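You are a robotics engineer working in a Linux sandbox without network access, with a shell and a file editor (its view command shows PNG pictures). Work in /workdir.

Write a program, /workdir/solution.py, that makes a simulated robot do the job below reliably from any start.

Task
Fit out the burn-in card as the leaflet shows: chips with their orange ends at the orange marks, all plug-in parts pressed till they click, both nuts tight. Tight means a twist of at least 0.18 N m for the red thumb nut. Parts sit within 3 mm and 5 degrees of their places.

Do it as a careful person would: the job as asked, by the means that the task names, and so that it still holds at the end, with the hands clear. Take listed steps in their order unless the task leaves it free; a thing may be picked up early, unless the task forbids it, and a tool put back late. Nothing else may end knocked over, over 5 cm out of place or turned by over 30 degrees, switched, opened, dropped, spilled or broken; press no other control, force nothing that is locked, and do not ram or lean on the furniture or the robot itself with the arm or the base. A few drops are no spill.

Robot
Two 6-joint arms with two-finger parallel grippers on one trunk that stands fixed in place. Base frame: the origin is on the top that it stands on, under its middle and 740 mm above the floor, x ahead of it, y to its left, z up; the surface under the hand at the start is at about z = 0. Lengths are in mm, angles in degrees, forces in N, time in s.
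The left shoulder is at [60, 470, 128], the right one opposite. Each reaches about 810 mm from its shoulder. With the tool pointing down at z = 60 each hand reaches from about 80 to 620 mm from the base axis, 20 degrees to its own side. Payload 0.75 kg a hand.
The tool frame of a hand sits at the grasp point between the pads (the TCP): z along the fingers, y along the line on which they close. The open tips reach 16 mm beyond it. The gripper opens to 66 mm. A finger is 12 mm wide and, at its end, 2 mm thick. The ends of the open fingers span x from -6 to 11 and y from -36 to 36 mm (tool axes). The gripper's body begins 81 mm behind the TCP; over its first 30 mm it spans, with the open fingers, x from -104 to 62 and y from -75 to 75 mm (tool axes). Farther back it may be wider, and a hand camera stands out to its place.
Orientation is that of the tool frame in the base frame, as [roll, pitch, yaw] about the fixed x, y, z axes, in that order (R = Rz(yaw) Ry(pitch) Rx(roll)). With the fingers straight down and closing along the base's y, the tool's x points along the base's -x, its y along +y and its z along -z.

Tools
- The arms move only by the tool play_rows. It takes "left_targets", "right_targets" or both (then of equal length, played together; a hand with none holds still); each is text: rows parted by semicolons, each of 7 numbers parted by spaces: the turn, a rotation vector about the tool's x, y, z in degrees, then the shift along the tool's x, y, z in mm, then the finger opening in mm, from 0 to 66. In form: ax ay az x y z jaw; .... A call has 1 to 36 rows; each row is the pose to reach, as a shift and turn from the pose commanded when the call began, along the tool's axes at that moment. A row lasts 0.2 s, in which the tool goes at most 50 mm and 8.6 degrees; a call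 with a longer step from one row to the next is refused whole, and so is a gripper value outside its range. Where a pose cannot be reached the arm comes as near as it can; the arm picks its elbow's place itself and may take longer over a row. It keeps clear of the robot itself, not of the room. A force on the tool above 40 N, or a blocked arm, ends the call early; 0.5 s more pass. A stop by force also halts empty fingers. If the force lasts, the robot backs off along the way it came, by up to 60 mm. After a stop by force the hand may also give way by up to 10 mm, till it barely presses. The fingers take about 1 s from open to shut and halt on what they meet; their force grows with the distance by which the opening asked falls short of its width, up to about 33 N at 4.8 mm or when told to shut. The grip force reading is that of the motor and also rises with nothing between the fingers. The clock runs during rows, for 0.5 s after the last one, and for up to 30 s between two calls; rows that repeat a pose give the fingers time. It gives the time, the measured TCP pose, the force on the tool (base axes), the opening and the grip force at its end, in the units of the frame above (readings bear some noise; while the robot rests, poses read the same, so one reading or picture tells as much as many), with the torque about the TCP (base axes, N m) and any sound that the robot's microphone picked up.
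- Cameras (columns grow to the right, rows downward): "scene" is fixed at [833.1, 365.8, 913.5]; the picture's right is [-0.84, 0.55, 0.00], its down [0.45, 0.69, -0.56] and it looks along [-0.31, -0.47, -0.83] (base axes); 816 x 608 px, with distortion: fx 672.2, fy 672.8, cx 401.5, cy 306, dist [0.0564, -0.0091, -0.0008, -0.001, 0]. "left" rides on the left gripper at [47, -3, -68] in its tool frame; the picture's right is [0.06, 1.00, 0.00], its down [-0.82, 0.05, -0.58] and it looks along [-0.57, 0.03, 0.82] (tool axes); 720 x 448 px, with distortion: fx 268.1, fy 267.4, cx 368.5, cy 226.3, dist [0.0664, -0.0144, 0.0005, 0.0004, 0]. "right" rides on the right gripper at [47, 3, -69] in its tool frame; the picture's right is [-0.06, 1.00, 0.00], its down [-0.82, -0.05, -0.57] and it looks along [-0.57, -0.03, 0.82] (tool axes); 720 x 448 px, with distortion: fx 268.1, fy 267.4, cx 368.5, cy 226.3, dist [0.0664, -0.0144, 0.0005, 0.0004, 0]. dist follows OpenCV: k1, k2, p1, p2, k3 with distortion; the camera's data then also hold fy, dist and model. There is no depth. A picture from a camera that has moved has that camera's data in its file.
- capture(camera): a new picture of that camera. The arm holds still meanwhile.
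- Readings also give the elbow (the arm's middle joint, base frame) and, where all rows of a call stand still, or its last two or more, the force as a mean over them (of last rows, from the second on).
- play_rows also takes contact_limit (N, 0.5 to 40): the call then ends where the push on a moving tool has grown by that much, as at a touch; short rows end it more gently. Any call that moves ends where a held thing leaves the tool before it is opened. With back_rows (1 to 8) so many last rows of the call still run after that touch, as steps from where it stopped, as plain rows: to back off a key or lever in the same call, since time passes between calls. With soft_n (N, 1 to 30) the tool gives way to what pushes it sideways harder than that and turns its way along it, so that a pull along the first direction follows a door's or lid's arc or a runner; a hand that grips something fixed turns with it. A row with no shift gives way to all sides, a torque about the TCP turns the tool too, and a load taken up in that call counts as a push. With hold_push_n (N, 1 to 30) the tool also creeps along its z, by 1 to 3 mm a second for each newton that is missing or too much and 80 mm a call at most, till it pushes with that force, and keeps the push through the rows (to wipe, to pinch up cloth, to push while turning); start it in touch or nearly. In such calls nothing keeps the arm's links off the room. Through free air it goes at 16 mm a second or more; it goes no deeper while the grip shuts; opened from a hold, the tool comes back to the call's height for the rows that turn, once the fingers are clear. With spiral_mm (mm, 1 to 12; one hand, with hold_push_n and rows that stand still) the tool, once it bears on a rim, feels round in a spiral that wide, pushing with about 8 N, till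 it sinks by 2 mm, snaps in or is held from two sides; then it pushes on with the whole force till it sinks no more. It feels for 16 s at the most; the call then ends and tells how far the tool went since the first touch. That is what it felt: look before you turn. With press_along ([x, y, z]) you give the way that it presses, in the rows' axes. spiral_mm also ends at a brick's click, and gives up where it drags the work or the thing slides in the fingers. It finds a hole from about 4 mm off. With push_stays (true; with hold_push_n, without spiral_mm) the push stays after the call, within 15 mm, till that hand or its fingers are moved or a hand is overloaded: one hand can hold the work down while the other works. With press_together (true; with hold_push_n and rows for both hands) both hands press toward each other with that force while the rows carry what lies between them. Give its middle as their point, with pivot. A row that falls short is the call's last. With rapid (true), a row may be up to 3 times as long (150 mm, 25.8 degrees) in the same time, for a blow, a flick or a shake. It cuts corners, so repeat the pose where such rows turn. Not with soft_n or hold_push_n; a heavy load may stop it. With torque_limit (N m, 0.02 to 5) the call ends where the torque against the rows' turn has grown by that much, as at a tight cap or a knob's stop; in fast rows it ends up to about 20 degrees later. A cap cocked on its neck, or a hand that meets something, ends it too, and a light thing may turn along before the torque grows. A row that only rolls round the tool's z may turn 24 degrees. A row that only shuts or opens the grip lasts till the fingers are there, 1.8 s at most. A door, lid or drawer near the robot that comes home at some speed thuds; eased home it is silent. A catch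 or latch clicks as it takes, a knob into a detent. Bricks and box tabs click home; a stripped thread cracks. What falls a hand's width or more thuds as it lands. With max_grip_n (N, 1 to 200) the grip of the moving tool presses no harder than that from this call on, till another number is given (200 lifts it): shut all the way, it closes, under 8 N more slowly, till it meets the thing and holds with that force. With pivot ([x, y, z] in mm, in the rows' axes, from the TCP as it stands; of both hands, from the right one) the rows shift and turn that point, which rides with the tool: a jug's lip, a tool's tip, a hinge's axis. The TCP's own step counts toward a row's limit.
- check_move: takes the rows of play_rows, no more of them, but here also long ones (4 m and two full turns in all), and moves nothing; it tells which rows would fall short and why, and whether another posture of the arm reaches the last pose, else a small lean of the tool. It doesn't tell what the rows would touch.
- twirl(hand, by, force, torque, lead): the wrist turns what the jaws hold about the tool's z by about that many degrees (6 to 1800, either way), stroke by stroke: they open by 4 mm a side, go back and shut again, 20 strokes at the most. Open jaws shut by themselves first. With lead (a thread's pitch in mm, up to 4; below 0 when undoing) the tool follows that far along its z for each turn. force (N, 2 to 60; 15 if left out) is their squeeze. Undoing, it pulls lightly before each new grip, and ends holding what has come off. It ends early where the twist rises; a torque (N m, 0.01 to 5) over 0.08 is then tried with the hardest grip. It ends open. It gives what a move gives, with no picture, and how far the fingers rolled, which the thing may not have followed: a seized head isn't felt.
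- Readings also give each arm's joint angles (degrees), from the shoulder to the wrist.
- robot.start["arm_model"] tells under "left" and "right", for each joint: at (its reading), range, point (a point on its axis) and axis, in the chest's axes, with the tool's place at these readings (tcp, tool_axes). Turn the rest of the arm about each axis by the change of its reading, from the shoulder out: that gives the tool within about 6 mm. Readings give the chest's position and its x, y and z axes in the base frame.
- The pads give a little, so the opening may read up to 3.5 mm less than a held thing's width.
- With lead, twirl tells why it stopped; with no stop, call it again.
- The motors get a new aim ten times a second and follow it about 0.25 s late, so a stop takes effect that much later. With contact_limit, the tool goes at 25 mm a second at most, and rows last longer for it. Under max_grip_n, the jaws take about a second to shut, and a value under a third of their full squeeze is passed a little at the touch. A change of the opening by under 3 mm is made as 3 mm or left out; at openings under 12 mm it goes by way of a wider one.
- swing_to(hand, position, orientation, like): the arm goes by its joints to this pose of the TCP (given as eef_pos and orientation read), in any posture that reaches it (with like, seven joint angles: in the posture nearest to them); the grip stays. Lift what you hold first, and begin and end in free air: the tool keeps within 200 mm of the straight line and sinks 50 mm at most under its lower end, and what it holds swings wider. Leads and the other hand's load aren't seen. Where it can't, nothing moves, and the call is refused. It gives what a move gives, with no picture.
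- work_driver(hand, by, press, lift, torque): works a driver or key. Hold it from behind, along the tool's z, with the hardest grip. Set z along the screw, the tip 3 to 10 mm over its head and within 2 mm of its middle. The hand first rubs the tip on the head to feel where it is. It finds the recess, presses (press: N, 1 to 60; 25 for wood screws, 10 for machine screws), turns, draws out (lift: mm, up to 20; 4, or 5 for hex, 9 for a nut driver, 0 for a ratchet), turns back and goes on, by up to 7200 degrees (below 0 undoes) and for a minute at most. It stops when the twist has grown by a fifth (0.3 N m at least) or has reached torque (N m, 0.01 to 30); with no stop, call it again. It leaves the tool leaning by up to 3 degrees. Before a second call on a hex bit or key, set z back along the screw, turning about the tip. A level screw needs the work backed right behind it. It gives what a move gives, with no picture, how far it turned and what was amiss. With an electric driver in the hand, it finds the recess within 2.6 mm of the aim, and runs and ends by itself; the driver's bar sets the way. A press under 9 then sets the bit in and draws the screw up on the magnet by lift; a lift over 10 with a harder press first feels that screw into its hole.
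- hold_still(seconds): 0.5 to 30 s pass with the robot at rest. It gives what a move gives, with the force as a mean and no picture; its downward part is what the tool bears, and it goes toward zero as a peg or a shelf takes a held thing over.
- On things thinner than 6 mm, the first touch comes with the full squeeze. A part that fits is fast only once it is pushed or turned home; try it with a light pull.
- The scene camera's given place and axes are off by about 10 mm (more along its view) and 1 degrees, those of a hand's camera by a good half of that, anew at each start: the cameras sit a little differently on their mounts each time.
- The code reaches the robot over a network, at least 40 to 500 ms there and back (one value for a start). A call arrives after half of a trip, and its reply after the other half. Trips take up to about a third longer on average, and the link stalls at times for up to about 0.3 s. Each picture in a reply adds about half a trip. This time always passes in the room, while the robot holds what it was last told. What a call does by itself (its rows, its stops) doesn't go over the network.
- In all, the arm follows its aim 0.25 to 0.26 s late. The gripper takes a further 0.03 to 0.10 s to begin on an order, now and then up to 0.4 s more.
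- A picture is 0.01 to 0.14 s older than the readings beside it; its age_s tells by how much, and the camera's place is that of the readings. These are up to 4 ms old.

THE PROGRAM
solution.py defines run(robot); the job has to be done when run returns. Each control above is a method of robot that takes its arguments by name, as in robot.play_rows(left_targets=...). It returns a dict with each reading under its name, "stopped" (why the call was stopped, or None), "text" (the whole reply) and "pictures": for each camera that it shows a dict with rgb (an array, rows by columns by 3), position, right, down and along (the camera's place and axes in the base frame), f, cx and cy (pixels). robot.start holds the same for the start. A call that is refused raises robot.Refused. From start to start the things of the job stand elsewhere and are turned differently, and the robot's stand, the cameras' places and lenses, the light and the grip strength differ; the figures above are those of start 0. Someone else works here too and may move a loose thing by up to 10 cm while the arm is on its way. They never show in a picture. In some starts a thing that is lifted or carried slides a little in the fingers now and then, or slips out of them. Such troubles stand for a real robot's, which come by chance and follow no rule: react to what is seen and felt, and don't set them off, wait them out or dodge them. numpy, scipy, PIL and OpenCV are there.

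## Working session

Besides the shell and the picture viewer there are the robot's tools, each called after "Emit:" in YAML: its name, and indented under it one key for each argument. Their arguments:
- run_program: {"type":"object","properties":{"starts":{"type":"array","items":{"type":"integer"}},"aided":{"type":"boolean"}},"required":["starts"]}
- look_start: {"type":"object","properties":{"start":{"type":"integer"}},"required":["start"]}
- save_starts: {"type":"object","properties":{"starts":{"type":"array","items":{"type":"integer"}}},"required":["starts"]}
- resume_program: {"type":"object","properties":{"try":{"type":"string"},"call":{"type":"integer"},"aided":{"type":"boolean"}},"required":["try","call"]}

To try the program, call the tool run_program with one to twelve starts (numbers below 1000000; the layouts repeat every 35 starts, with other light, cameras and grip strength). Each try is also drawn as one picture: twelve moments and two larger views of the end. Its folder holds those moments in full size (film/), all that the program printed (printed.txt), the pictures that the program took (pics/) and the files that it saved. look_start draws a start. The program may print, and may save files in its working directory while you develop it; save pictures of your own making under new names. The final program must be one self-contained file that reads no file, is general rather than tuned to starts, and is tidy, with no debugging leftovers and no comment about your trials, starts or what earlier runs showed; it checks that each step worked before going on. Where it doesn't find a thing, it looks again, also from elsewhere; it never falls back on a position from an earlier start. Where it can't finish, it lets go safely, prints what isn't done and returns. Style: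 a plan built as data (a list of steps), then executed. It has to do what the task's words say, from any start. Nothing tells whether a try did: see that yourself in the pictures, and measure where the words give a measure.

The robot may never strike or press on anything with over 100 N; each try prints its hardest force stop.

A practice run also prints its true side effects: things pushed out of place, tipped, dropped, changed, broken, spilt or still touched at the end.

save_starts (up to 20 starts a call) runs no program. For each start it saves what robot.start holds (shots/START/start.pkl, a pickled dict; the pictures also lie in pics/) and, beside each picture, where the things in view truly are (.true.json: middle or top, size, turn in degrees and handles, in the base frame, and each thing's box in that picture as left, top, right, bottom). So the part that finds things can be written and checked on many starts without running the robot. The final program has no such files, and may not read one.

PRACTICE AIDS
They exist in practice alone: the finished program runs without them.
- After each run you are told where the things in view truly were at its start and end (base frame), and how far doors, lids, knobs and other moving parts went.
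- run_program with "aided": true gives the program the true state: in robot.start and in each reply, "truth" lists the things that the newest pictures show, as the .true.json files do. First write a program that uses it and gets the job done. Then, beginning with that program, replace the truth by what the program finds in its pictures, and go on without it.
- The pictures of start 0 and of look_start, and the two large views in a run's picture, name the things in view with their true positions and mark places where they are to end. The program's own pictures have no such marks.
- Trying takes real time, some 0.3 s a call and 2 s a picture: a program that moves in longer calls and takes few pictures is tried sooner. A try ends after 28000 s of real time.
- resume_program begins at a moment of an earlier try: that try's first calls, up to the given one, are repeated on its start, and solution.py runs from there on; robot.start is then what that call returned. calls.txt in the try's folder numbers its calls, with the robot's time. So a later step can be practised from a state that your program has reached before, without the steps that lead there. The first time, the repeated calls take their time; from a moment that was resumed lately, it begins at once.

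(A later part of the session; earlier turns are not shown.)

Emit:
run_program:
  starts: [0,2,4,6,8,9,10,11]
  aided: true

```text
start 0: the program ran to its end; ended at 3300 s after 1855 calls; force stops 0; side effects: none; picture: runs/022_start0/film.png
truly, at the start (base frame, mm): burn-in card middle [475.0, -170.0, 46.0], turned 90.0 degrees; heat sink middle [517.0, -514.0, 22.0], turned -102.0 degrees; heat sink middle [612.0, -567.0, 22.0], turned -171.0 degrees; heat sink middle [643.0, -434.0, 25.0], turned 76.0 degrees; heat sink middle [496.0, -366.0, 22.0], turned -97.0 degrees; clamp bar middle [380.0, 140.0, 21.0], turned 90.0 degrees; chip carrier middle [430.0, -514.0, 16.0], turned 126.0 degrees; chip carrier middle [608.0, -504.0, 16.0], turned 175.0 degrees; chip carrier middle [558.0, -456.0, 16.0], turned -65.0 degrees; chip carrier middle [590.0, -375.0, 16.0], turned -26.0 degrees; yellow load module middle [410.0, -445.0, 22.0], turned 90.0 degrees; red load module middle [376.0, -506.0, 17.0], turned -20.0 degrees; white load module middle [288.0, -483.0, 9.0], turned -158.0 degrees; blue load module middle [290.0, -403.0, 9.0], turned 105.0 degrees; orange fuse holder middle [451.0, 219.0, 15.0], turned 166.0 degrees; orange fuse holder middle [435.0, 119.0, 15.0], turned -63.0 degrees
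truly, at the end (base frame, mm): burn-in card middle [474.0, -171.0, 46.0], turned 90.0 degrees; heat sink middle [419.0, -145.0, 48.0], turned -90.0 degrees; heat sink middle [418.0, -95.0, 48.0], turned -90.0 degrees; heat sink middle [419.0, -196.0, 48.0], turned -89.0 degrees; heat sink middle [419.0, -246.0, 48.0], turned -90.0 degrees; clamp bar middle [419.0, -171.0, 67.0], turned 90.0 degrees; yellow load module middle [482.0, -246.0, 39.0], turned 90.0 degrees; red load module middle [482.0, -195.0, 39.0], turned 91.0 degrees; white load module middle [482.0, -145.0, 39.0], turned 90.0 degrees; blue load module middle [481.0, -96.0, 39.0], turned -90.0 degrees; orange fuse holder middle [538.0, -228.0, 38.0], turned 91.0 degrees; orange fuse holder middle [538.0, -270.0, 38.0], turned -90.0 degrees; black shorting plug middle [538.0, -178.0, 38.0], turned 90.0 degrees; black shorting plug middle [538.0, -136.0, 38.0], turned -89.0 degrees; grey relay middle [537.0, -76.0, 42.0], turned 90.0 degrees; red thumb nut middle [419.0, -289.0, 80.0], turned 100.0 degrees
897  at S2 the right arm was  2 (right hand): the held thing left the tool;
898  at S2 the right arm was  4 (right hand): the held thing left the tool;
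966  at S2 the fingers did not close on the nut as they should
981  at S2 the fingers met something beside the nut
FAILED ['tighten the nut at S2'] calls 1855 sim 3299 real 3907 cpu 150

start 2: the program ran to its end; ended at 4687 s after 2467 calls; force stops 0; side effects: none; picture: runs/022_start2/film.png
truly, at the start (base frame, mm): burn-in card middle [425.0, -20.0, 46.0], turned 90.0 degrees; heat sink middle [417.0, -408.0, 22.0], turned 138.0 degrees; heat sink middle [459.0, -307.0, 22.0], turned -130.0 degrees; heat sink middle [609.0, -253.0, 21.0], turned -85.0 degrees; heat sink middle [445.0, -226.0, 22.0], turned 90.0 degrees; clamp bar middle [334.0, 317.0, 21.0], turned 87.0 degrees; chip carrier middle [530.0, -421.0, 16.0], turned 90.0 degrees; chip carrier middle [530.0, -357.0, 16.0], turned 90.0 degrees; chip carrier middle [530.0, -293.0, 16.0], turned 90.0 degrees; chip carrier middle [372.0, -235.0, 16.0], turned -53.0 degrees; yellow load module middle [257.0, -407.0, 9.0], turned -129.0 degrees; red load module middle [227.0, -242.0, 9.0], turned -4.0 degrees; white load module middle [199.0, -317.0, 9.0], turned -69.0 degrees; blue load module middle [340.0, -388.0, 17.0], turned -69.0 degrees; orange fuse holder middle [546.0, 189.0, 15.0], turned 41.0 degrees; orange fuse holder middle [572.0, 273.0, 15.0], turned 5.0 degrees
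truly, at the end (base frame, mm): burn-in card middle [423.0, -17.0, 46.0], turned 89.0 degrees; heat sink middle [368.0, 58.0, 48.0], turned 89.0 degrees; heat sink middle [367.0, -41.0, 48.0], turned -91.0 degrees; heat sink middle [369.0, 10.0, 44.0], turned 86.0 degrees; heat sink middle [367.0, -92.0, 48.0], turned 89.0 degrees; clamp bar middle [368.0, -17.0, 67.0], turned -91.0 degrees; chip carrier middle [426.0, -70.0, 36.0], turned -178.0 degrees; chip carrier middle [367.0, -41.0, 32.0], turned 89.0 degrees; yellow load module middle [429.0, -92.0, 39.0], turned 89.0 degrees; red load module middle [430.0, -42.0, 39.0], turned 89.0 degrees; white load module middle [431.0, 8.0, 39.0], turned 89.0 degrees; blue load module middle [432.0, 58.0, 39.0], turned -92.0 degrees; orange fuse holder middle [486.0, -118.0, 38.0], turned 89.0 degrees; orange fuse holder middle [490.0, -223.0, 21.0], turned -150.0 degrees; black shorting plug middle [579.0, 358.0, 15.0], turned 83.0 degrees; black shorting plug middle [576.0, 414.0, 15.0], turned -157.0 degrees
165 U3 the right arm was  13 (right hand): the held thing left the tool
238 U3 the chip is not where it was
337 U3 the fingers met something beside the chip
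376 U3 the chip is not where it was
716  of U3 the heat sink does not sit right
1105  studs the left arm cannot reach that far
1965 R3 the white load module does not click into R3
2450 F2 the fuse holder does not line up with its place
FAILED ['U3'] calls 2467 sim 4687 real 5040 cpu 232

start 4: the program ran to its end; ended at 1272 s after 885 calls; force stops 0; side effects: w burn bar is still touched; picture: runs/022_start4/film.png
truly, at the start (base frame, mm): burn-in card middle [475.0, -70.0, 46.0], turned 90.0 degrees; heat sink middle [460.0, -523.0, 21.0], turned -166.0 degrees; heat sink middle [376.0, -495.0, 24.0], turned -2.0 degrees; heat sink middle [658.0, -380.0, 22.0], turned -59.0 degrees; heat sink middle [578.0, -278.0, 22.0], turned 44.0 degrees; clamp bar middle [380.0, 240.0, 21.0], turned 90.0 degrees; chip carrier middle [573.0, -457.0, 16.0], turned -28.0 degrees; chip carrier middle [580.0, -407.0, 16.0], turned 90.0 degrees; chip carrier middle [440.0, -323.0, 16.0], turned 65.0 degrees; chip carrier middle [495.0, -402.0, 16.0], turned 140.0 degrees; yellow load module middle [397.0, -372.0, 17.0], turned -87.0 degrees; red load module middle [329.0, -284.0, 9.0], turned -85.0 degrees; white load module middle [203.0, -354.0, 9.0], turned 67.0 degrees; blue load module middle [410.0, -405.0, 22.0], turned 90.0 degrees; orange fuse holder middle [449.0, 228.0, 15.0], turned -114.0 degrees; orange fuse holder middle [473.0, 363.0, 15.0], turned -85.0 degrees
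truly, at the end (base frame, mm): burn-in card middle [475.0, -70.0, 46.0], turned 90.0 degrees; heat sink middle [420.0, 6.0, 48.0], turned 90.0 degrees; heat sink middle [421.0, -45.0, 48.0], turned 90.0 degrees; heat sink middle [420.0, -95.0, 48.0], turned 90.0 degrees; heat sink middle [420.0, -144.0, 48.0], turned 90.0 degrees; clamp bar middle [424.0, -48.0, 150.0], turned -90.0 degrees; yellow load module middle [397.0, -372.0, 17.0], turned -92.0 degrees; red load module middle [329.0, -284.0, 9.0], turned -85.0 degrees; white load module middle [203.0, -354.0, 9.0], turned 67.0 degrees; blue load module middle [410.0, -405.0, 22.0], turned 90.0 degrees; orange fuse holder middle [449.0, 228.0, 15.0], turned -114.0 degrees; orange fuse holder middle [473.0, 363.0, 15.0], turned -85.0 degrees; black shorting plug middle [580.0, 270.0, 21.0], turned 90.0 degrees; black shorting plug middle [561.0, 318.0, 15.0], turned 167.0 degrees; grey relay middle [621.0, 335.0, 19.0], turned 103.0 degrees; red thumb nut middle [536.0, 179.0, 16.0], turned 51.0 degrees
577  studs the left arm cannot reach that far
674  studs the clamp bar does not line up with its place
845  studs the clamp bar does not line up with its place
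849  studs there is nowhere to set the clamp bar down
852 S1 there is nowhere to set the clamp bar down
855 S1 there is nowhere to set the clamp bar down
858 S1 there is nowhere to set the clamp bar down
861 S1 there is nowhere to set the clamp bar down
FAILED ['the studs', 'S1'] calls 885 sim 1271 real 1627 cpu 124

start 6: the program ran to its end; ended at 1600 s after 903 calls; force stops 0; side effects: w burn bar is still touched; picture: runs/022_start6/film.png
truly, at the start (base frame, mm): burn-in card middle [475.0, -120.0, 46.0], turned 90.0 degrees; heat sink middle [522.0, -551.0, 25.0], turned 21.0 degrees; heat sink middle [504.0, -390.0, 22.0], turned 52.0 degrees; heat sink middle [657.0, -370.0, 21.0], turned 91.0 degrees; heat sink middle [495.0, -326.0, 22.0], turned 90.0 degrees; clamp bar middle [392.0, 212.0, 21.0], turned 89.0 degrees; chip carrier middle [594.0, -464.0, 16.0], turned -37.0 degrees; chip carrier middle [498.0, -453.0, 16.0], turned 46.0 degrees; chip carrier middle [628.0, -529.0, 17.0], turned 19.0 degrees; chip carrier middle [576.0, -356.0, 16.0], turned 26.0 degrees; yellow load module middle [379.0, -402.0, 17.0], turned 61.0 degrees; red load module middle [405.0, -482.0, 17.0], turned 118.0 degrees; white load module middle [396.0, -354.0, 17.0], turned 43.0 degrees; blue load module middle [247.0, -392.0, 9.0], turned -7.0 degrees; orange fuse holder middle [552.0, 308.0, 15.0], turned 154.0 degrees; orange fuse holder middle [574.0, 126.0, 15.0], turned -111.0 degrees
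truly, at the end (base frame, mm): burn-in card middle [475.0, -120.0, 46.0], turned 90.0 degrees; heat sink middle [419.0, -46.0, 48.0], turned 90.0 degrees; heat sink middle [419.0, -146.0, 48.0], turned 90.0 degrees; heat sink middle [420.0, -96.0, 48.0], turned -90.0 degrees; heat sink middle [421.0, -196.0, 48.0], turned 90.0 degrees; clamp bar middle [416.0, -76.0, 135.0], turned 90.0 degrees; yellow load module middle [379.0, -402.0, 17.0], turned 76.0 degrees; red load module middle [405.0, -482.0, 17.0], turned 136.0 degrees; white load module middle [396.0, -354.0, 17.0], turned 53.0 degrees; blue load module middle [247.0, -392.0, 9.0], turned -7.0 degrees; orange fuse holder middle [552.0, 308.0, 15.0], turned 154.0 degrees; orange fuse holder middle [574.0, 126.0, 15.0], turned -111.0 degrees; black shorting plug middle [640.0, 271.0, 15.0], turned -93.0 degrees; black shorting plug middle [616.0, 333.0, 15.0], turned 179.0 degrees; grey relay middle [518.0, 152.0, 19.0], turned -63.0 degrees; red thumb nut middle [479.0, 208.0, 16.0], turned 83.0 degrees
170 U3 the fingers did not close on the chip as they should
175 U3 the chip is not where it was
491  studs the left arm cannot reach that far
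539  studs the left arm cannot reach that far
579  studs the left arm cannot reach that far
866  studs the clamp bar does not line up with its place
870 S1 there is nowhere to set the clamp bar down
873 S1 there is nowhere to set the clamp bar down
876 S1 there is nowhere to set the clamp bar down
879 S1 there is nowhere to set the clamp bar down
FAILED ['the studs', 'S1'] calls 903 sim 1599 real 1936 cpu 158

start 8: the program ran to its end; ended at 1592 s after 1152 calls; force stops 0; side effects: w burn bar is still touched; picture: runs/022_start8/film.png
truly, at the start (base frame, mm): burn-in card middle [425.0, -20.0, 46.0], turned 90.0 degrees; heat sink middle [515.0, -320.0, 22.0], turned -71.0 degrees; heat sink middle [593.0, -329.0, 25.0], turned 107.0 degrees; heat sink middle [347.0, -437.0, 22.0], turned 20.0 degrees; heat sink middle [599.0, -440.0, 25.0], turned -52.0 degrees; clamp bar middle [330.0, 290.0, 21.0], turned 90.0 degrees; chip carrier middle [536.0, -383.0, 16.0], turned 29.0 degrees; chip carrier middle [458.0, -385.0, 16.0], turned -69.0 degrees; chip carrier middle [378.0, -269.0, 16.0], turned -105.0 degrees; chip carrier middle [482.0, -263.0, 16.0], turned -62.0 degrees; yellow load module middle [210.0, -253.0, 9.0], turned 31.0 degrees; red load module middle [348.0, -341.0, 17.0], turned -47.0 degrees; white load module middle [324.0, -287.0, 17.0], turned -154.0 degrees; blue load module middle [262.0, -274.0, 9.0], turned -5.0 degrees; orange fuse holder middle [573.0, 290.0, 15.0], turned 74.0 degrees; orange fuse holder middle [568.0, 169.0, 15.0], turned 173.0 degrees
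truly, at the end (base frame, mm): burn-in card middle [425.0, -20.0, 46.0], turned 90.0 degrees; heat sink middle [370.0, -95.0, 48.0], turned 90.0 degrees; heat sink middle [370.0, -45.0, 48.0], turned 90.0 degrees; heat sink middle [371.0, 5.0, 48.0], turned 90.0 degrees; heat sink middle [370.0, 55.0, 48.0], turned 90.0 degrees; clamp bar middle [372.0, 25.0, 140.0], turned -90.0 degrees; yellow load module middle [210.0, -253.0, 9.0], turned 31.0 degrees; red load module middle [348.0, -341.0, 17.0], turned -55.0 degrees; white load module middle [324.0, -287.0, 17.0], turned -178.0 degrees; blue load module middle [262.0, -274.0, 9.0], turned -5.0 degrees; orange fuse holder middle [573.0, 290.0, 15.0], turned 74.0 degrees; orange fuse holder middle [568.0, 169.0, 15.0], turned 173.0 degrees; black shorting plug middle [530.0, 320.0, 21.0], turned 90.0 degrees; black shorting plug middle [506.0, 349.0, 15.0], turned 108.0 degrees; grey relay middle [484.0, 268.0, 19.0], turned 131.0 degrees; red thumb nut middle [391.0, 268.0, 16.0], turned -97.0 degrees
579  studs the clamp bar does not line up with its place
793  studs the clamp bar does not line up with its place
1112  studs the clamp bar does not go down at the studs
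1116  studs there is nowhere to set the clamp bar down
1119 S1 there is nowhere to set the clamp bar down
1122 S1 there is nowhere to set the clamp bar down
1125 S1 there is nowhere to set the clamp bar down
1128 S1 there is nowhere to set the clamp bar down
FAILED ['the studs', 'S1'] calls 1152 sim 1592 real 1950 cpu 114

start 9: the program ran to its end; ended at 2635 s after 1234 calls; force stops 4, the hardest at 40 N; side effects: none; picture: runs/022_start9/film.png
truly, at the start (base frame, mm): burn-in card middle [475.0, -120.0, 46.0], turned 90.0 degrees; heat sink middle [479.0, -501.0, 22.0], turned -120.0 degrees; heat sink middle [418.0, -548.0, 24.0], turned 0.0 degrees; heat sink middle [486.0, -416.0, 22.0], turned -175.0 degrees; heat sink middle [424.0, -350.0, 22.0], turned -86.0 degrees; clamp bar middle [360.0, 230.0, 21.0], turned 90.0 degrees; chip carrier middle [368.0, -531.0, 16.0], turned -120.0 degrees; chip carrier middle [492.0, -352.0, 16.0], turned 142.0 degrees; chip carrier middle [565.0, -402.0, 16.0], turned 57.0 degrees; chip carrier middle [626.0, -317.0, 16.0], turned -174.0 degrees; yellow load module middle [363.0, -480.0, 17.0], turned -25.0 degrees; red load module middle [220.0, -445.0, 9.0], turned 14.0 degrees; white load module middle [371.0, -336.0, 17.0], turned -179.0 degrees; blue load module middle [297.0, -392.0, 9.0], turned -81.0 degrees; orange fuse holder middle [601.0, 110.0, 15.0], turned 4.0 degrees; orange fuse holder middle [598.0, 148.0, 15.0], turned 63.0 degrees
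truly, at the end (base frame, mm): burn-in card middle [475.0, -120.0, 46.0], turned 90.0 degrees; heat sink middle [479.0, -501.0, 22.0], turned -120.0 degrees; heat sink middle [418.0, -548.0, 24.0], turned 0.0 degrees; heat sink middle [486.0, -416.0, 22.0], turned -175.0 degrees; heat sink middle [424.0, -350.0, 22.0], turned -86.0 degrees; clamp bar middle [360.0, 230.0, 21.0], turned 90.0 degrees; chip carrier middle [420.0, -95.0, 34.0], turned 90.0 degrees; chip carrier middle [420.0, -195.0, 32.0], turned 90.0 degrees; chip carrier middle [420.0, -145.0, 32.0], turned 90.0 degrees; chip carrier middle [420.0, -45.0, 34.0], turned 90.0 degrees; yellow load module middle [363.0, -480.0, 17.0], turned -18.0 degrees; red load module middle [220.0, -445.0, 9.0], turned 14.0 degrees; white load module middle [371.0, -336.0, 17.0], turned -127.0 degrees; blue load module middle [297.0, -392.0, 9.0], turned -81.0 degrees; orange fuse holder middle [601.0, 110.0, 15.0], turned 4.0 degrees; orange fuse holder middle [598.0, 148.0, 15.0], turned 63.0 degrees
122 U2 forced drop
246 U3 forced drop
316 U3 the chip is not to be found
418 U3 forced drop
529 U3 the chip meets something over its place
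535 U3 forced drop
652 U3 the chip meets something over its place
766 U3 the chip meets something over its place
1032 U4 the chip does not click into U4
1098 U4 the chip is not where it was
1168 U4 the chip is not where it was
1232 U4 the chip is not where it was
FAILED ['U3', 'U4'] calls 1234 sim 2634 real 2617 cpu 187

start 10: the program ran to its end; ended at 2429 s after 1088 calls; force stops 0; side effects: none; picture: runs/022_start10/film.png
truly, at the start (base frame, mm): burn-in card middle [425.0, -20.0, 46.0], turned 90.0 degrees; heat sink middle [446.0, -478.0, 22.0], turned -1.0 degrees; heat sink middle [566.0, -381.0, 22.0], turned -97.0 degrees; heat sink middle [469.0, -299.0, 22.0], turned 92.0 degrees; heat sink middle [453.0, -230.0, 22.0], turned 30.0 degrees; clamp bar middle [359.0, 294.0, 21.0], turned 92.0 degrees; chip carrier middle [533.0, -303.0, 16.0], turned -85.0 degrees; chip carrier middle [408.0, -356.0, 16.0], turned -11.0 degrees; chip carrier middle [589.0, -221.0, 16.0], turned -138.0 degrees; chip carrier middle [520.0, -222.0, 16.0], turned 99.0 degrees; yellow load module middle [341.0, -360.0, 17.0], turned 92.0 degrees; red load module middle [340.0, -307.0, 17.0], turned -101.0 degrees; white load module middle [226.0, -264.0, 9.0], turned 155.0 degrees; blue load module middle [276.0, -328.0, 9.0], turned -71.0 degrees; orange fuse holder middle [476.0, 206.0, 15.0], turned 82.0 degrees; orange fuse holder middle [487.0, 263.0, 15.0], turned -53.0 degrees
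truly, at the end (base frame, mm): burn-in card middle [425.0, -20.0, 46.0], turned 90.0 degrees; heat sink middle [446.0, -478.0, 22.0], turned -1.0 degrees; heat sink middle [566.0, -381.0, 22.0], turned -97.0 degrees; heat sink middle [469.0, -299.0, 22.0], turned 92.0 degrees; heat sink middle [453.0, -230.0, 22.0], turned 30.0 degrees; clamp bar middle [359.0, 294.0, 21.0], turned 92.0 degrees; chip carrier middle [370.0, 5.0, 32.0], turned 90.0 degrees; chip carrier middle [402.0, -67.0, 36.0], turned 1.0 degrees; chip carrier middle [370.0, -95.0, 32.0], turned 90.0 degrees; chip carrier middle [482.0, -87.0, 39.0], turned 128.0 degrees; yellow load module middle [341.0, -360.0, 17.0], turned 99.0 degrees; red load module middle [340.0, -307.0, 17.0], turned -109.0 degrees; white load module middle [226.0, -264.0, 9.0], turned 155.0 degrees; blue load module middle [276.0, -328.0, 9.0], turned -71.0 degrees; orange fuse holder middle [476.0, 206.0, 15.0], turned 82.0 degrees; orange fuse holder middle [487.0, 263.0, 15.0], turned -53.0 degrees
93 U1 forced drop
220 U2 forced drop
320 U2 the chip meets something over its place
433 U2 the chip meets something over its place
546 U2 the chip meets something over its place
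653 U2 the chip meets something over its place
738 U3 forced drop
875 U4 the chip is not to be found
945 U4 the chip is not to be found
1022 U4 the chip is not to be found
1087 U4 the chip is not to be found
FAILED ['U2', 'U4'] calls 1088 sim 2428 real 2362 cpu 174

start 11: the program ran to its end; ended at 2401 s after 1222 calls; force stops 0; side effects: none; picture: runs/022_start11/film.png
truly, at the start (base frame, mm): burn-in card middle [475.0, -120.0, 46.0], turned 90.0 degrees; heat sink middle [464.0, -559.0, 25.0], turned -148.0 degrees; heat sink middle [505.0, -487.0, 22.0], turned -55.0 degrees; heat sink middle [431.0, -450.0, 22.0], turned 42.0 degrees; heat sink middle [495.0, -326.0, 22.0], turned 90.0 degrees; clamp bar middle [401.0, 211.0, 21.0], turned 89.0 degrees; chip carrier middle [580.0, -521.0, 16.0], turned 90.0 degrees; chip carrier middle [580.0, -457.0, 16.0], turned 90.0 degrees; chip carrier middle [544.0, -397.0, 16.0], turned -128.0 degrees; chip carrier middle [580.0, -329.0, 16.0], turned 90.0 degrees; yellow load module middle [364.0, -485.0, 17.0], turned 150.0 degrees; red load module middle [410.0, -515.0, 22.0], turned 90.0 degrees; white load module middle [267.0, -418.0, 9.0], turned 114.0 degrees; blue load module middle [209.0, -363.0, 9.0], turned 166.0 degrees; orange fuse holder middle [578.0, 242.0, 15.0], turned -69.0 degrees; orange fuse holder middle [474.0, 109.0, 15.0], turned 37.0 degrees
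truly, at the end (base frame, mm): burn-in card middle [475.0, -120.0, 46.0], turned 90.0 degrees; heat sink middle [420.0, -45.0, 48.0], turned 90.0 degrees; heat sink middle [420.0, -95.0, 48.0], turned 90.0 degrees; heat sink middle [420.0, -145.0, 48.0], turned 90.0 degrees; heat sink middle [420.0, -195.0, 48.0], turned -89.0 degrees; clamp bar middle [420.0, -120.0, 67.0], turned -90.0 degrees; yellow load module middle [364.0, -485.0, 17.0], turned 105.0 degrees; red load module middle [410.0, -515.0, 22.0], turned 90.0 degrees; white load module middle [267.0, -418.0, 9.0], turned 114.0 degrees; blue load module middle [209.0, -363.0, 9.0], turned 166.0 degrees; orange fuse holder middle [578.0, 242.0, 15.0], turned -69.0 degrees; orange fuse holder middle [477.0, 107.0, 15.0], turned 32.0 degrees; black shorting plug middle [648.0, 240.0, 15.0], turned 94.0 degrees; black shorting plug middle [623.0, 307.0, 15.0], turned -61.0 degrees; grey relay middle [568.0, 179.0, 19.0], turned 135.0 degrees; red thumb nut middle [323.0, -250.0, 14.0], turned 97.0 degrees
255  of U1 forced drop
295  of U1 forced drop
434  of U4 forced drop
526  studs forced drop
580  studs the clamp bar is not where it was
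624  studs the clamp bar is not where it was
647  studs the clamp bar is not where it was
698  studs the clamp bar is not where it was
764 S1 forced drop
852 S1 forced drop
867 S1 the thumb nut is not where it was
913 S1 forced drop
966 S1 forced drop
997 S1 the thumb nut is not where it was
1104 S1 the card is not where it was
1187 S2 no hand can get at the thumb nut
1195 S2 the thumb nut is not where it was
1213 S2 no hand can get at the thumb nut
1220 S2 no hand can get at the thumb nut
FAILED ['the studs', 'S2'] calls 1222 sim 2401 real 2444 cpu 223
```

```bash
cd /workdir/runs; awk '$1>=835 && $1<=985' 022_start0/trace.txt | cut -c1-210 | head -50; echo; awk '$1>=440 && $1<=680' 022_start4/trace.txt | cut -c1-170 | grep -v " card " | head -60
```

```text
838 1506s   note what=twists twists=[0.0, 0.07, 0.08, 0.09, 0.13, 0.1, 0.1, 0.14, 0.11, 0.09, 0.03, 0.11, 0.08, 0.13, 0.15, 0.13, 0.11, 0.07, 0.11, 0.11, 0.07] error=[-0.1 -0.5 -1.7]
877 1562s   note what=twists twists=[0.0, 0.07, 0.07, 0.08, 0.1, 0.06, 0.1, 0.12, 0.06, 0.09, 0.08, 0.12, 0.07, 0.05, 0.1, 0.07, 0.1, 0.09, 0.04, 0.05] error=[ 1.4  2.2 -0.6]
897 1596s TEXT play_rows ['stopped in row 2 (right hand): the held thing left the tool; the commanded pose is now the measured one']
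897 1596s STOP play_rows stopped in row 2 (right hand): the held thing left the tool; the commanded pose is now the measured one
897 1596s MISHAP the right arm was stopped: stopped in row 2 (right hand): the held thing left the tool; the commanded pose is now the measured one
897 1596s == recover
898 1598s TEXT play_rows ['stopped in row 4 (right hand): the held thing left the tool; the commanded pose is now the measured one']
898 1598s STOP play_rows stopped in row 4 (right hand): the held thing left the tool; the commanded pose is now the measured one
898 1598s MISHAP the right arm was stopped: stopped in row 4 (right hand): the held thing left the tool; the commanded pose is now the measured one
898 1598s == recover
899 1600s == tighten the nut at S2
903 1606s   card [-0.5  0.1 -0.   0.1  0.1  0.2] 99 102
903 1606s   note what=stance side=right q=[  49.1   44.1   46.9    0.6   89.4 -160. ] lean=0.0
943 1663s   note what=twists twists=[0.0, 0.12, 0.08, 0.12, 0.1, 0.13, 0.13, 0.12, 0.07, 0.08, 0.08, 0.06, 0.05, 0.1, 0.09, 0.08, 0.07, 0.08, 0.11, 0.06] error=[-1.5 -2.1 -2.5]
966 1702s MISHAP the fingers did not close on the nut as they should
966 1702s == recover
967 1704s == tighten the nut at S2
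969 1706s   card [-0.8 -0.3  0.1  0.   0.1  0.5] 100 104
969 1706s   note what=stance side=right q=[  49.1   44.1   46.9    0.6   89.4 -160. ] lean=0.0
981 1726s MISHAP the fingers met something beside the nut
981 1726s == recover
982 1729s == tighten the nut at S1
984 1732s   card [-1.6 -0.3 -0.3  0.   0.3  0.4] 58 69
984 1732s   note what=stance side=right q=[  26.6   13.    98.5    0.6   68.9 -160. ] lean=0.0

450 722s   line hop=(0, 0) error=[-2.1 -1.5 -0.1 -0.4 -0.   0.2]
453 726s   touch below=3.4 error=[-0.7 -1.3 -3.4 -0.5  0.1  0.2]
454 726s   hold [-0.1  0.1 -0.2  0.3 -1.6  0.3] [ 0.2  0.1 -0.1  0.2  2.  -0.2] [(35, 40), (38, 58)]
454 726s   touch below=3.4 corner=3.1 error=[-0.7 -1.3 -3.4 -0.5  0.1  0.2] clicked=False
457 731s   note what=laid left=-0.4 error=[-0.7 -0.7 -0.6 -0.5  0.2  0.2]
461 735s   off error=[-0.4  0.3 -0.3 -0.2  0.1  0.1]
461 735s == check the heat sinks
463 737s   off error=[-0.2  0.1 -0.6 -0.7  0.1 -0.6]
465 739s   off error=[-0.1 -0.1 -0.  -0.7  0.  -0.3]
467 741s   off error=[-0.1  0.2 -2.2  0.   2.   0.1]
469 743s   off error=[ 0.5  0.3 -1.5  0.2  0.1  0. ]
469 743s == clamp bar at the studs
474 753s   refit clamp  n2 m1.10 tilt4 [362.5 218.2  20.1] moved 0
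474 753s move clamp bar [362.5 218.2  20.1] z [0.1 0.  1. ] left w20 [0. 0. 0.] 30>30 c1.3 final
483 768s   note what=pick error=[-1.   0.1 -0.6 -0.4 -0.1  0.1] depth=8.4
487 777s   hold [-0.   0.   0.1 -0.  -0.1  0. ] [-8.   0.1 -4.7  0.   0.2 -0. ] [(25, 43), (29, 43)]
494 786s   hold [-0.1  0.   0.3  0.   0.2  0. ] [-7.   0.1 -3.9  0.   0.3  0. ] [(29, 48), (33, 46)]
502 797s   line hop=(0, 0) error=[-1.3  0.3  1.1  0.3  0.1 -0.2]
505 802s   touch below=4.1 error=[ 1.5 -0.5 -4.1  0.4 -0.3  0.2]
506 802s   hold [-0.4  0.1  0.6 -0.  -0.5  0. ] [-8.2  0.2 -3.6 -0.  -1.   0.1] [(27, 43), (34, 43)]
506 802s   touch below=4.1 corner=2.0 error=[ 1.5 -0.5 -4.1  0.4 -0.3  0.2] clicked=False
511 807s   hold [-0.5  0.1  0.8 -0.  -0.8  0. ] [-9.2  0.2 -4.  -0.  -1.   0.1] [(29, 43), (35, 43)]
521 821s   line hop=(0, 0) error=[ 0.4 -0.1  3.  -0.7  0.1  0.2]
524 825s   touch below=2.7 error=[ 1.9 -0.7 -2.7 -0.5  0.1  0.4]
525 825s   hold [-0.9  0.   1.5  0.  -1.8 -0.1] [-9.1  0.1 -3.4  0.  -2.3  0. ] [(28, 44), (34, 41)]
525 825s   touch below=2.7 corner=2.2 error=[ 1.9 -0.7 -2.7 -0.5  0.1  0.4] clicked=False
529 830s   hold [-0.3  0.1  0.4 -0.  -0.2  0.1] [-0.3  0.1  0.5 -0.  -0.2  0.1] [(28, 43), (28, 42)]
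537 839s   hold [-0.3  0.1  0.5 -0.  -0.2  0. ] [-10.2   0.1  -5.8  -0.   -0.5   0.1] [(27, 47), (33, 41)]
545 849s   hold [-0.3  0.1  0.4 -0.  -0.2  0.1] [-6.4  0.1 -3.8 -0.  -0.2  0.1] [(28, 47), (30, 44)]
553 860s   line hop=(1, 0) error=[ 0.6 -0.6  0.1  0.2 -0.4 -0.1]
557 866s   touch below=7.3 error=[ 0.4 -0.3 -7.3  0.8 -0.  -0.1]
558 866s   hold [-0.   0.   0.  -0.  -1.1  0.1] [-0.   0.   0.  -0.  -1.2  0.1] [(35, 36), (35, 36)]
558 866s   touch below=7.3 corner=-2.2 error=[ 0.4 -0.3 -7.3  0.8 -0.  -0.1] clicked=False
562 871s   hold [-0.  -0.   0.1  0.   0.1 -0. ] [-0.  -0.   0.   0.   0.1 -0. ] [(30, 43), (30, 43)]
565 874s   hold [-0.1 -0.   0.1 -0.  -0.2  0.1] [-0.1  0.   0.1 -0.  -0.2  0.1] [(35, 36), (35, 36)]
572 882s   hold [ 0.1  0.  -0.2  0.  -0.1 -0. ] [ 0.1 -0.  -0.2  0.  -0.1 -0. ] [(32, 35), (32, 35)]
577 888s   hold [ 0.1  0.  -0.1 -0.  -0.   0. ] [ 0.1  0.  -0.1 -0.  -0.1  0. ] [(32, 36), (32, 36)]
577 888s MISHAP the left arm cannot reach that far
577 888s == recover
581 893s   hold [-0.6  0.2  0.9  0.1  0.6 -0.1] [-1.1  0.3  1.6  0.1  1.2 -0.1] [(27, 44), (28, 43)]
583 899s   hold [-1.2  1.7  2.1  0.8  0.6 -0.9] [ 8.5  1.5  8.4  0.9  0.3 -0.9] [(30, 47), (34, 42)]
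593 914s   down error=[-0.6 -0.8 -1.7  0.1 -0.1 -0. ] left=-1.9
596 919s == clamp bar at the studs
600 923s   refit clamp  n2 m0.84 tilt0 [291.8 214.    1.5] moved 59
604 927s   refit clamp  n2 m1.30 tilt2 [290.4 232.9   2.1] moved 19
604 927s move clamp bar [290.4 232.9   6.7] z [-0. -0.  1.] left w20 [0. 0. 0.] 31>30 c1.3 final
616 945s   note what=pick error=[ 0.2 -0.   0.8 -0.7 -0.3  0.5] depth=7.8
620 954s   hold [ 0.  0. -0.  0.  0. -0.] [-7.3 -0.1 -4.3  0.  -0.5  0.1] [(28, 44), (32, 43)]
628 964s   hold [ 0.  -0.1 -0.1  0.   0.  -0.1] [-11.8  -0.1  -6.7   0.    0.1  -0.1] [(29, 44), (34, 41)]
633 970s   hold [ 0.1 -0.1 -0.1  0.   0.  -0.1] [-11.8  -0.2  -6.8   0.    0.3  -0.1] [(31, 44), (34, 41)]
639 978s   line hop=(0, 0) error=[ 0.9 -0.8 -0.7  0.2 -0.7 -0.2]
641 981s   touch below=12.0 error=[  1.2  -0.7 -12.    1.   -0.3  -0.3]
642 981s   hold [-1.3 -0.2  2.1  0.1 -2.2 -0.2] [-2.5 -0.3  3.5  0.2 -4.8 -0.3] [(22, 44), (29, 44)]
642 981s   touch below=12.0 corner=4.5 error=[  1.2  -0.7 -12.    1.   -0.3  -0.3] clicked=False
650 991s   hold [-1.2 -0.2  1.8  0.1 -1.6 -0.1] [-11.6  -0.3  -2.8   0.1  -5.4  -0.3] [(20, 44), (34, 39)]
658 1001s   hold [-0.  -0.   0.   0.   0.2 -0.1] [-0.  -0.   0.   0.   0.2 -0.1] [(28, 48), (28, 48)]
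663 1006s   hold [-0.1 -0.   0.1  0.  -0.1 -0. ] [-0.1 -0.   0.1  0.  -0.1 -0. ] [(33, 43), (33, 43)]
667 1011s   hold [-0.1  0.   0.1 -0.  -0.3  0. ] [-0.1  0.   0.1 -0.  -0.3  0. ] [(35, 36), (34, 36)]
674 1021s MISHAP the clamp bar does not line up with its place
674 1021s == recover
```

```bash
cd /workdir; ls; wc -l src/*.py; ls runs | tail -20
```

```text
__pycache__
build.sh
dev
drops.txt
pics
runs
shots
solution.py
src
src_bak012
start0
tools
view
    20 src/00_head.py
    87 src/10_geom.py
    51 src/20_kin.py
   213 src/30_view.py
    48 src/40_card.py
   149 src/42_parts.py
    66 src/45_hand.py
    61 src/50_calibration.py
    59 src/55_space.py
   272 src/60_arm.py
   140 src/65_room.py
   182 src/68_finding.py
   132 src/70_planner.py
   189 src/80_bench.py
   201 src/82_looking.py
   197 src/85_handling.py
   149 src/87_fitting.py
   106 src/88_nuts.py
   124 src/90_plan.py
  2446 total
015_start0
016_start0
017_start0
018_start0
019_start0
020_start0
021_start0
021_start1
021_start2
021_start3
021_start5
021_start7
022_start0
022_start10
022_start11
022_start2
022_start4
022_start6
022_start8
022_start9
```

```bash
cd /workdir; cat src/88_nuts.py src/90_plan.py
```

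```text
# ---------------------------------------------------------------- turning the nuts

ROLL = np.eye(6)[5]
STROKE = (-160., 160.)  # of the wrist's roll
FREE_STROKES = 6  # bring a nut to just over the bar; with both there, the bar stays level as they are tightened
TIGHT = .38  # N m at the wrist, whose own friction takes up to a quarter of that
AXLE = TIP * Z  # the point between the fingertips that the roll leaves in place
AXLE_HEIGHT = 81.5  # there the pads cover a nut all its way down, and clear the bar


def stand_over(bench, nut):
    """Sets open fingers around a nut on its stud, as upright as an arm can, with the wrist's roll on the stud's axis."""
    lean, azimuth = (v.ravel() for v in np.meshgrid(np.arange(0, 21, 2), np.arange(0, 360, 20)))
    stances = turn(2, azimuth) @ turn(1, 180 + lean) @ shift(-AXLE)
    stud, space, options = (*STUDS[nut.site], AXLE_HEIGHT), bench.space(nut), []
    for arm in bench.arms.values():
        q = arm.model.joints(shift(carry(bench.card, stud)) @ stances) * (1 - ROLL)
        for k in np.nonzero(within_limits(q, 4))[0]:
            options.append((lean[k] + 25 * ramp(q[k, 2], 55, 20) ** 2 + 8 * ramp(q[k, 4], 30, 8), arm, q[k]))
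    for _, arm, q in sorted(options, key=lambda option: option[0]):
        frames = arm.model.frames(q + np.arange(0, 360, 30)[:, None] * ROLL)
        if (space.clearance(frames, finger_points(NUT.size[0] + GAPE)[:1], 0) > 0).all():
            break
    else:
        raise Mishap("no hand can stand over the nut")
    arm, q = bench.use(arm.side), q + STROKE[0] * ROLL
    stance = shift(-carry(bench.card, stud)) @ arm.model.tool(q)
    arm.travel(q - 6 * SHOULDER, bench.space(), OPEN)
    tool = shift(carry(sight_card(bench, arm, arm.capture()), stud)) @ stance
    LOG.append(dict(tag="note", what="stance", side=arm.side, q=q, lean=np.degrees(np.arccos(np.clip(-tool[2, 2], -1, 1)))))
    arm.approach(tool, AXLE, 22, NUT.size[0] + GAPE)
    if descend(arm, tool, Z, 18, AXLE) > 4:
        raise Mishap("the fingers met something beside the nut")
    arm.hang(carry(tool, AXLE)[2], AXLE)
    return arm, tool


def clasp(bench, arm, nut, squeeze):
    arm.grip(0, squeeze)
    if abs(arm.width - NUT.size[0]) > 5:
        if arm.width < NUT.size[0] / 2 and not nut.strokes:
            bench.forget(nut)
        unhand(arm)
        raise Mishap("the fingers did not close on the nut as they should")


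def wind(arm, angle):
    """Rolls the wrist's aim to an angle. Gives the twist that is left in the joint, in N m."""
    arm.play([np.where(ROLL, angle, arm.aim)], rest=1)
    return np.radians(arm.aim - arm.q - arm.lag(arm.q, True))[5] * arm.STIFFNESS[5]


def unhand(arm):
    arm.play([np.where(ROLL, arm.q, arm.aim)])
    arm.grip(NUT.size[0] + GAPE - 2)


def wind_back(arm, tool):
    """Readies the open hand for another stroke."""
    wind(arm, STROKE[0])
    arm.hang(carry(tool, AXLE)[2], AXLE)
    arm.trim(tool, AXLE, .6, 0.)
    arm.hang(carry(tool, AXLE)[2], AXLE)


def run_down(bench, step):
    """Turns a nut down its stud, with a grip so light that it slips if the nut meets the bar early."""
    nut = bench.fitted(step.after)
    arm, tool = stand_over(bench, nut)
    while nut.strokes < FREE_STROKES:
        clasp(bench, arm, nut, 4)
        LOG.append(dict(tag="note", what="stroke", width=arm.width, error=offset(tool @ shift(AXLE), arm.tool @ shift(AXLE))[:3]))
        nut.strokes += 1
        with contextlib.suppress(Mishap):
            wind(arm, STROKE[1])
        nut.strokes = FREE_STROKES if arm.stopped else nut.strokes
        unhand(arm)
        if nut.strokes < FREE_STROKES:
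            wind_back(arm, tool)
    arm.rise(HOVER, 8)


def tighten(bench, step):
    """Turns a nut on in short steps, with the hardest grip, till it takes the full twist; and sees that it is down."""
    nut = bench.fitted(step.after)
    arm, tool = stand_over(bench, nut)
    for _ in range(8):
        clasp(bench, arm, nut, 200)
        twists = [0.]
        while twists[-1] < TIGHT and arm.aim[5] < STROKE[1]:
            onward = np.clip(45 * (TIGHT + .1 - twists[-1]), 4, 20) if len(twists) > 1 else 8
            twists.append(wind(arm, min(arm.aim[5] + onward, STROKE[1])))
        LOG.append(dict(tag="note", what="twists", twists=np.round(twists, 2).tolist(), error=offset(tool @ shift(AXLE), arm.tool @ shift(AXLE))[:3]))
        unhand(arm)
        if twists[-1] >= TIGHT:
            break
        wind_back(arm, tool)
    else:
        raise Mishap("the nut does not get tight")
    arm.rise(HOVER, 8)
    nut.pose = bench.card @ step.seat
    off = sight_seat(bench, arm, arm.capture(), nut, step.seat)
    if off is not None and off[2] > 3:
        raise Mishap("the nut binds before it is down")


# ---------------------------------------------------------------- the plan

TRIES = 8  # for each step


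@dataclass(eq=False)
class Step:
    """One line of the plan."""
    name: str
    action: callable
    kind: Kind = None
    seat: np.ndarray = None  # the pose of the fitted part in the card's frame
    rim: float = 0.  # how high over its seat the part meets what keeps it in place
    after: str = None  # the step whose work this one finishes

    def __str__(self):
        return f"{self.kind.name} at {self.name}" if self.kind else self.name


def seat_of(kind, place, foot, yaw=0):
    return shift(*place[:2], BOARD_Z + foot - kind.foot) @ turn(2, yaw)


def plugging(name, kind, foot=1.4, yaw=0):
    return Step(name, plug_in, kind, seat_of(kind, SOCKETS[name], foot, yaw), SOCKETS[name][4] - foot)


def laying(name, kind, place, foot, rim, yaw=0):
    """The heights of the part's foot and of the rim count from the board."""
    return Step(name, lay_on, kind, seat_of(kind, place, foot, yaw), rim - foot)


def find_bearings(bench, _):
    bench.clear_view()
    bench.take_bearings()


def calibrate(bench, step):
    bench.calibrate(step.name.split()[1])


def find_all(bench, _):
    recognise(bench, list(survey(bench)))
    search(bench)


PLAN = [
    Step("find the card", find_bearings),
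    Step("calibrate left arm", calibrate),
    Step("calibrate right arm", calibrate),
    Step("find the parts", find_all),
    *[plugging(name, CHIP, foot=.7) for name in ("U1", "U2", "U3", "U4")],
    *[laying(f"the top of {name}", SINK, SOCKETS[name], 10.4, 15.5) for name in ("U1", "U2", "U3", "U4")],
    Step("check the heat sinks", check_sinks),
    laying("the studs", BAR, np.mean(list(STUDS.values()), 0), 38.4, STUD_TOP - BOARD_Z, yaw=90),
    *[laying(name, NUT, place, 55.4, STUD_TOP - BOARD_Z) for name, place in STUDS.items()],
    *[Step(f"run the nut at {name} down", run_down, after=name) for name in ("S1", "S2")],
    *[Step(f"{verb} the nut at {name}", tighten, seat=seat_of(NUT, STUDS[name], 48.4), after=name)
      for verb in ("tighten", "retighten") for name in ("S2", "S1")],
    plugging("R1", YELLOW_LOAD),
    plugging("R2", RED_LOAD),
    plugging("R3", WHITE_LOAD),
    plugging("R4", BLUE_LOAD),
    plugging("F1", FUSE, yaw=90),
    plugging("F2", FUSE, yaw=90),
    plugging("K1", RELAY, yaw=90),
    plugging("J1", PLUG),
    plugging("J2", PLUG),
]


def free_hands(bench):
    """Gets the hands empty and into free air."""
    arm = max(bench.arms.values(), key=lambda arm: (bool(arm.part), arm is bench.active))
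    if arm.part:
        arm.relax()
        arm.grip(0)
        if arm.width < arm.held_width - 5:
            bench.lost.append((arm.tool @ arm.hold)[:3, 3])
            arm.part = None
    elif 10 < arm.width < OPEN - 5 and arm.jaw < arm.width - 3:
        arm.grip(arm.width + GAPE)
    if carry(arm.tool, TIP)[2] < STUD_TOP + 20:
        arm.rise(HOVER, 8)
    if bench.card_lost:
        bench.find_card_again()
    if arm.part:
        put_aside(bench, bench.use(arm.side))


def recover(bench):
    """Makes ready for another try."""
    if "find the card" in bench.done:
        free_hands(bench)
    if "find the parts" in bench.done:
        search(bench)


def withdraw(bench):
    """Sets down whatever is held, and parks both hands."""
    for _ in range(TRIES * ("find the card" in bench.done)):
        with contextlib.suppress(Mishap, bench.robot.Refused):
            free_hands(bench)
            bench.use(None)
            return


def run(robot):
    bench, mishaps, troubled = Bench(robot), collections.Counter(), False
    while (undone := [step for step in PLAN if step.name not in bench.done]) and mishaps[undone[0]] < TRIES:
        step = undone[0]
        try:
            if troubled:
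                recover(bench)
            troubled = False
            step.action(bench, step)
            bench.done.add(step.name)
        except (Mishap, robot.Refused) as mishap:
            print(f"{step}: {mishap}")
            mishaps[step], troubled = mishaps[step] + 1, True
    withdraw(bench)
    print("Not done: " + "; ".join(map(str, undone)) if undone else "The card is fitted out.")
```

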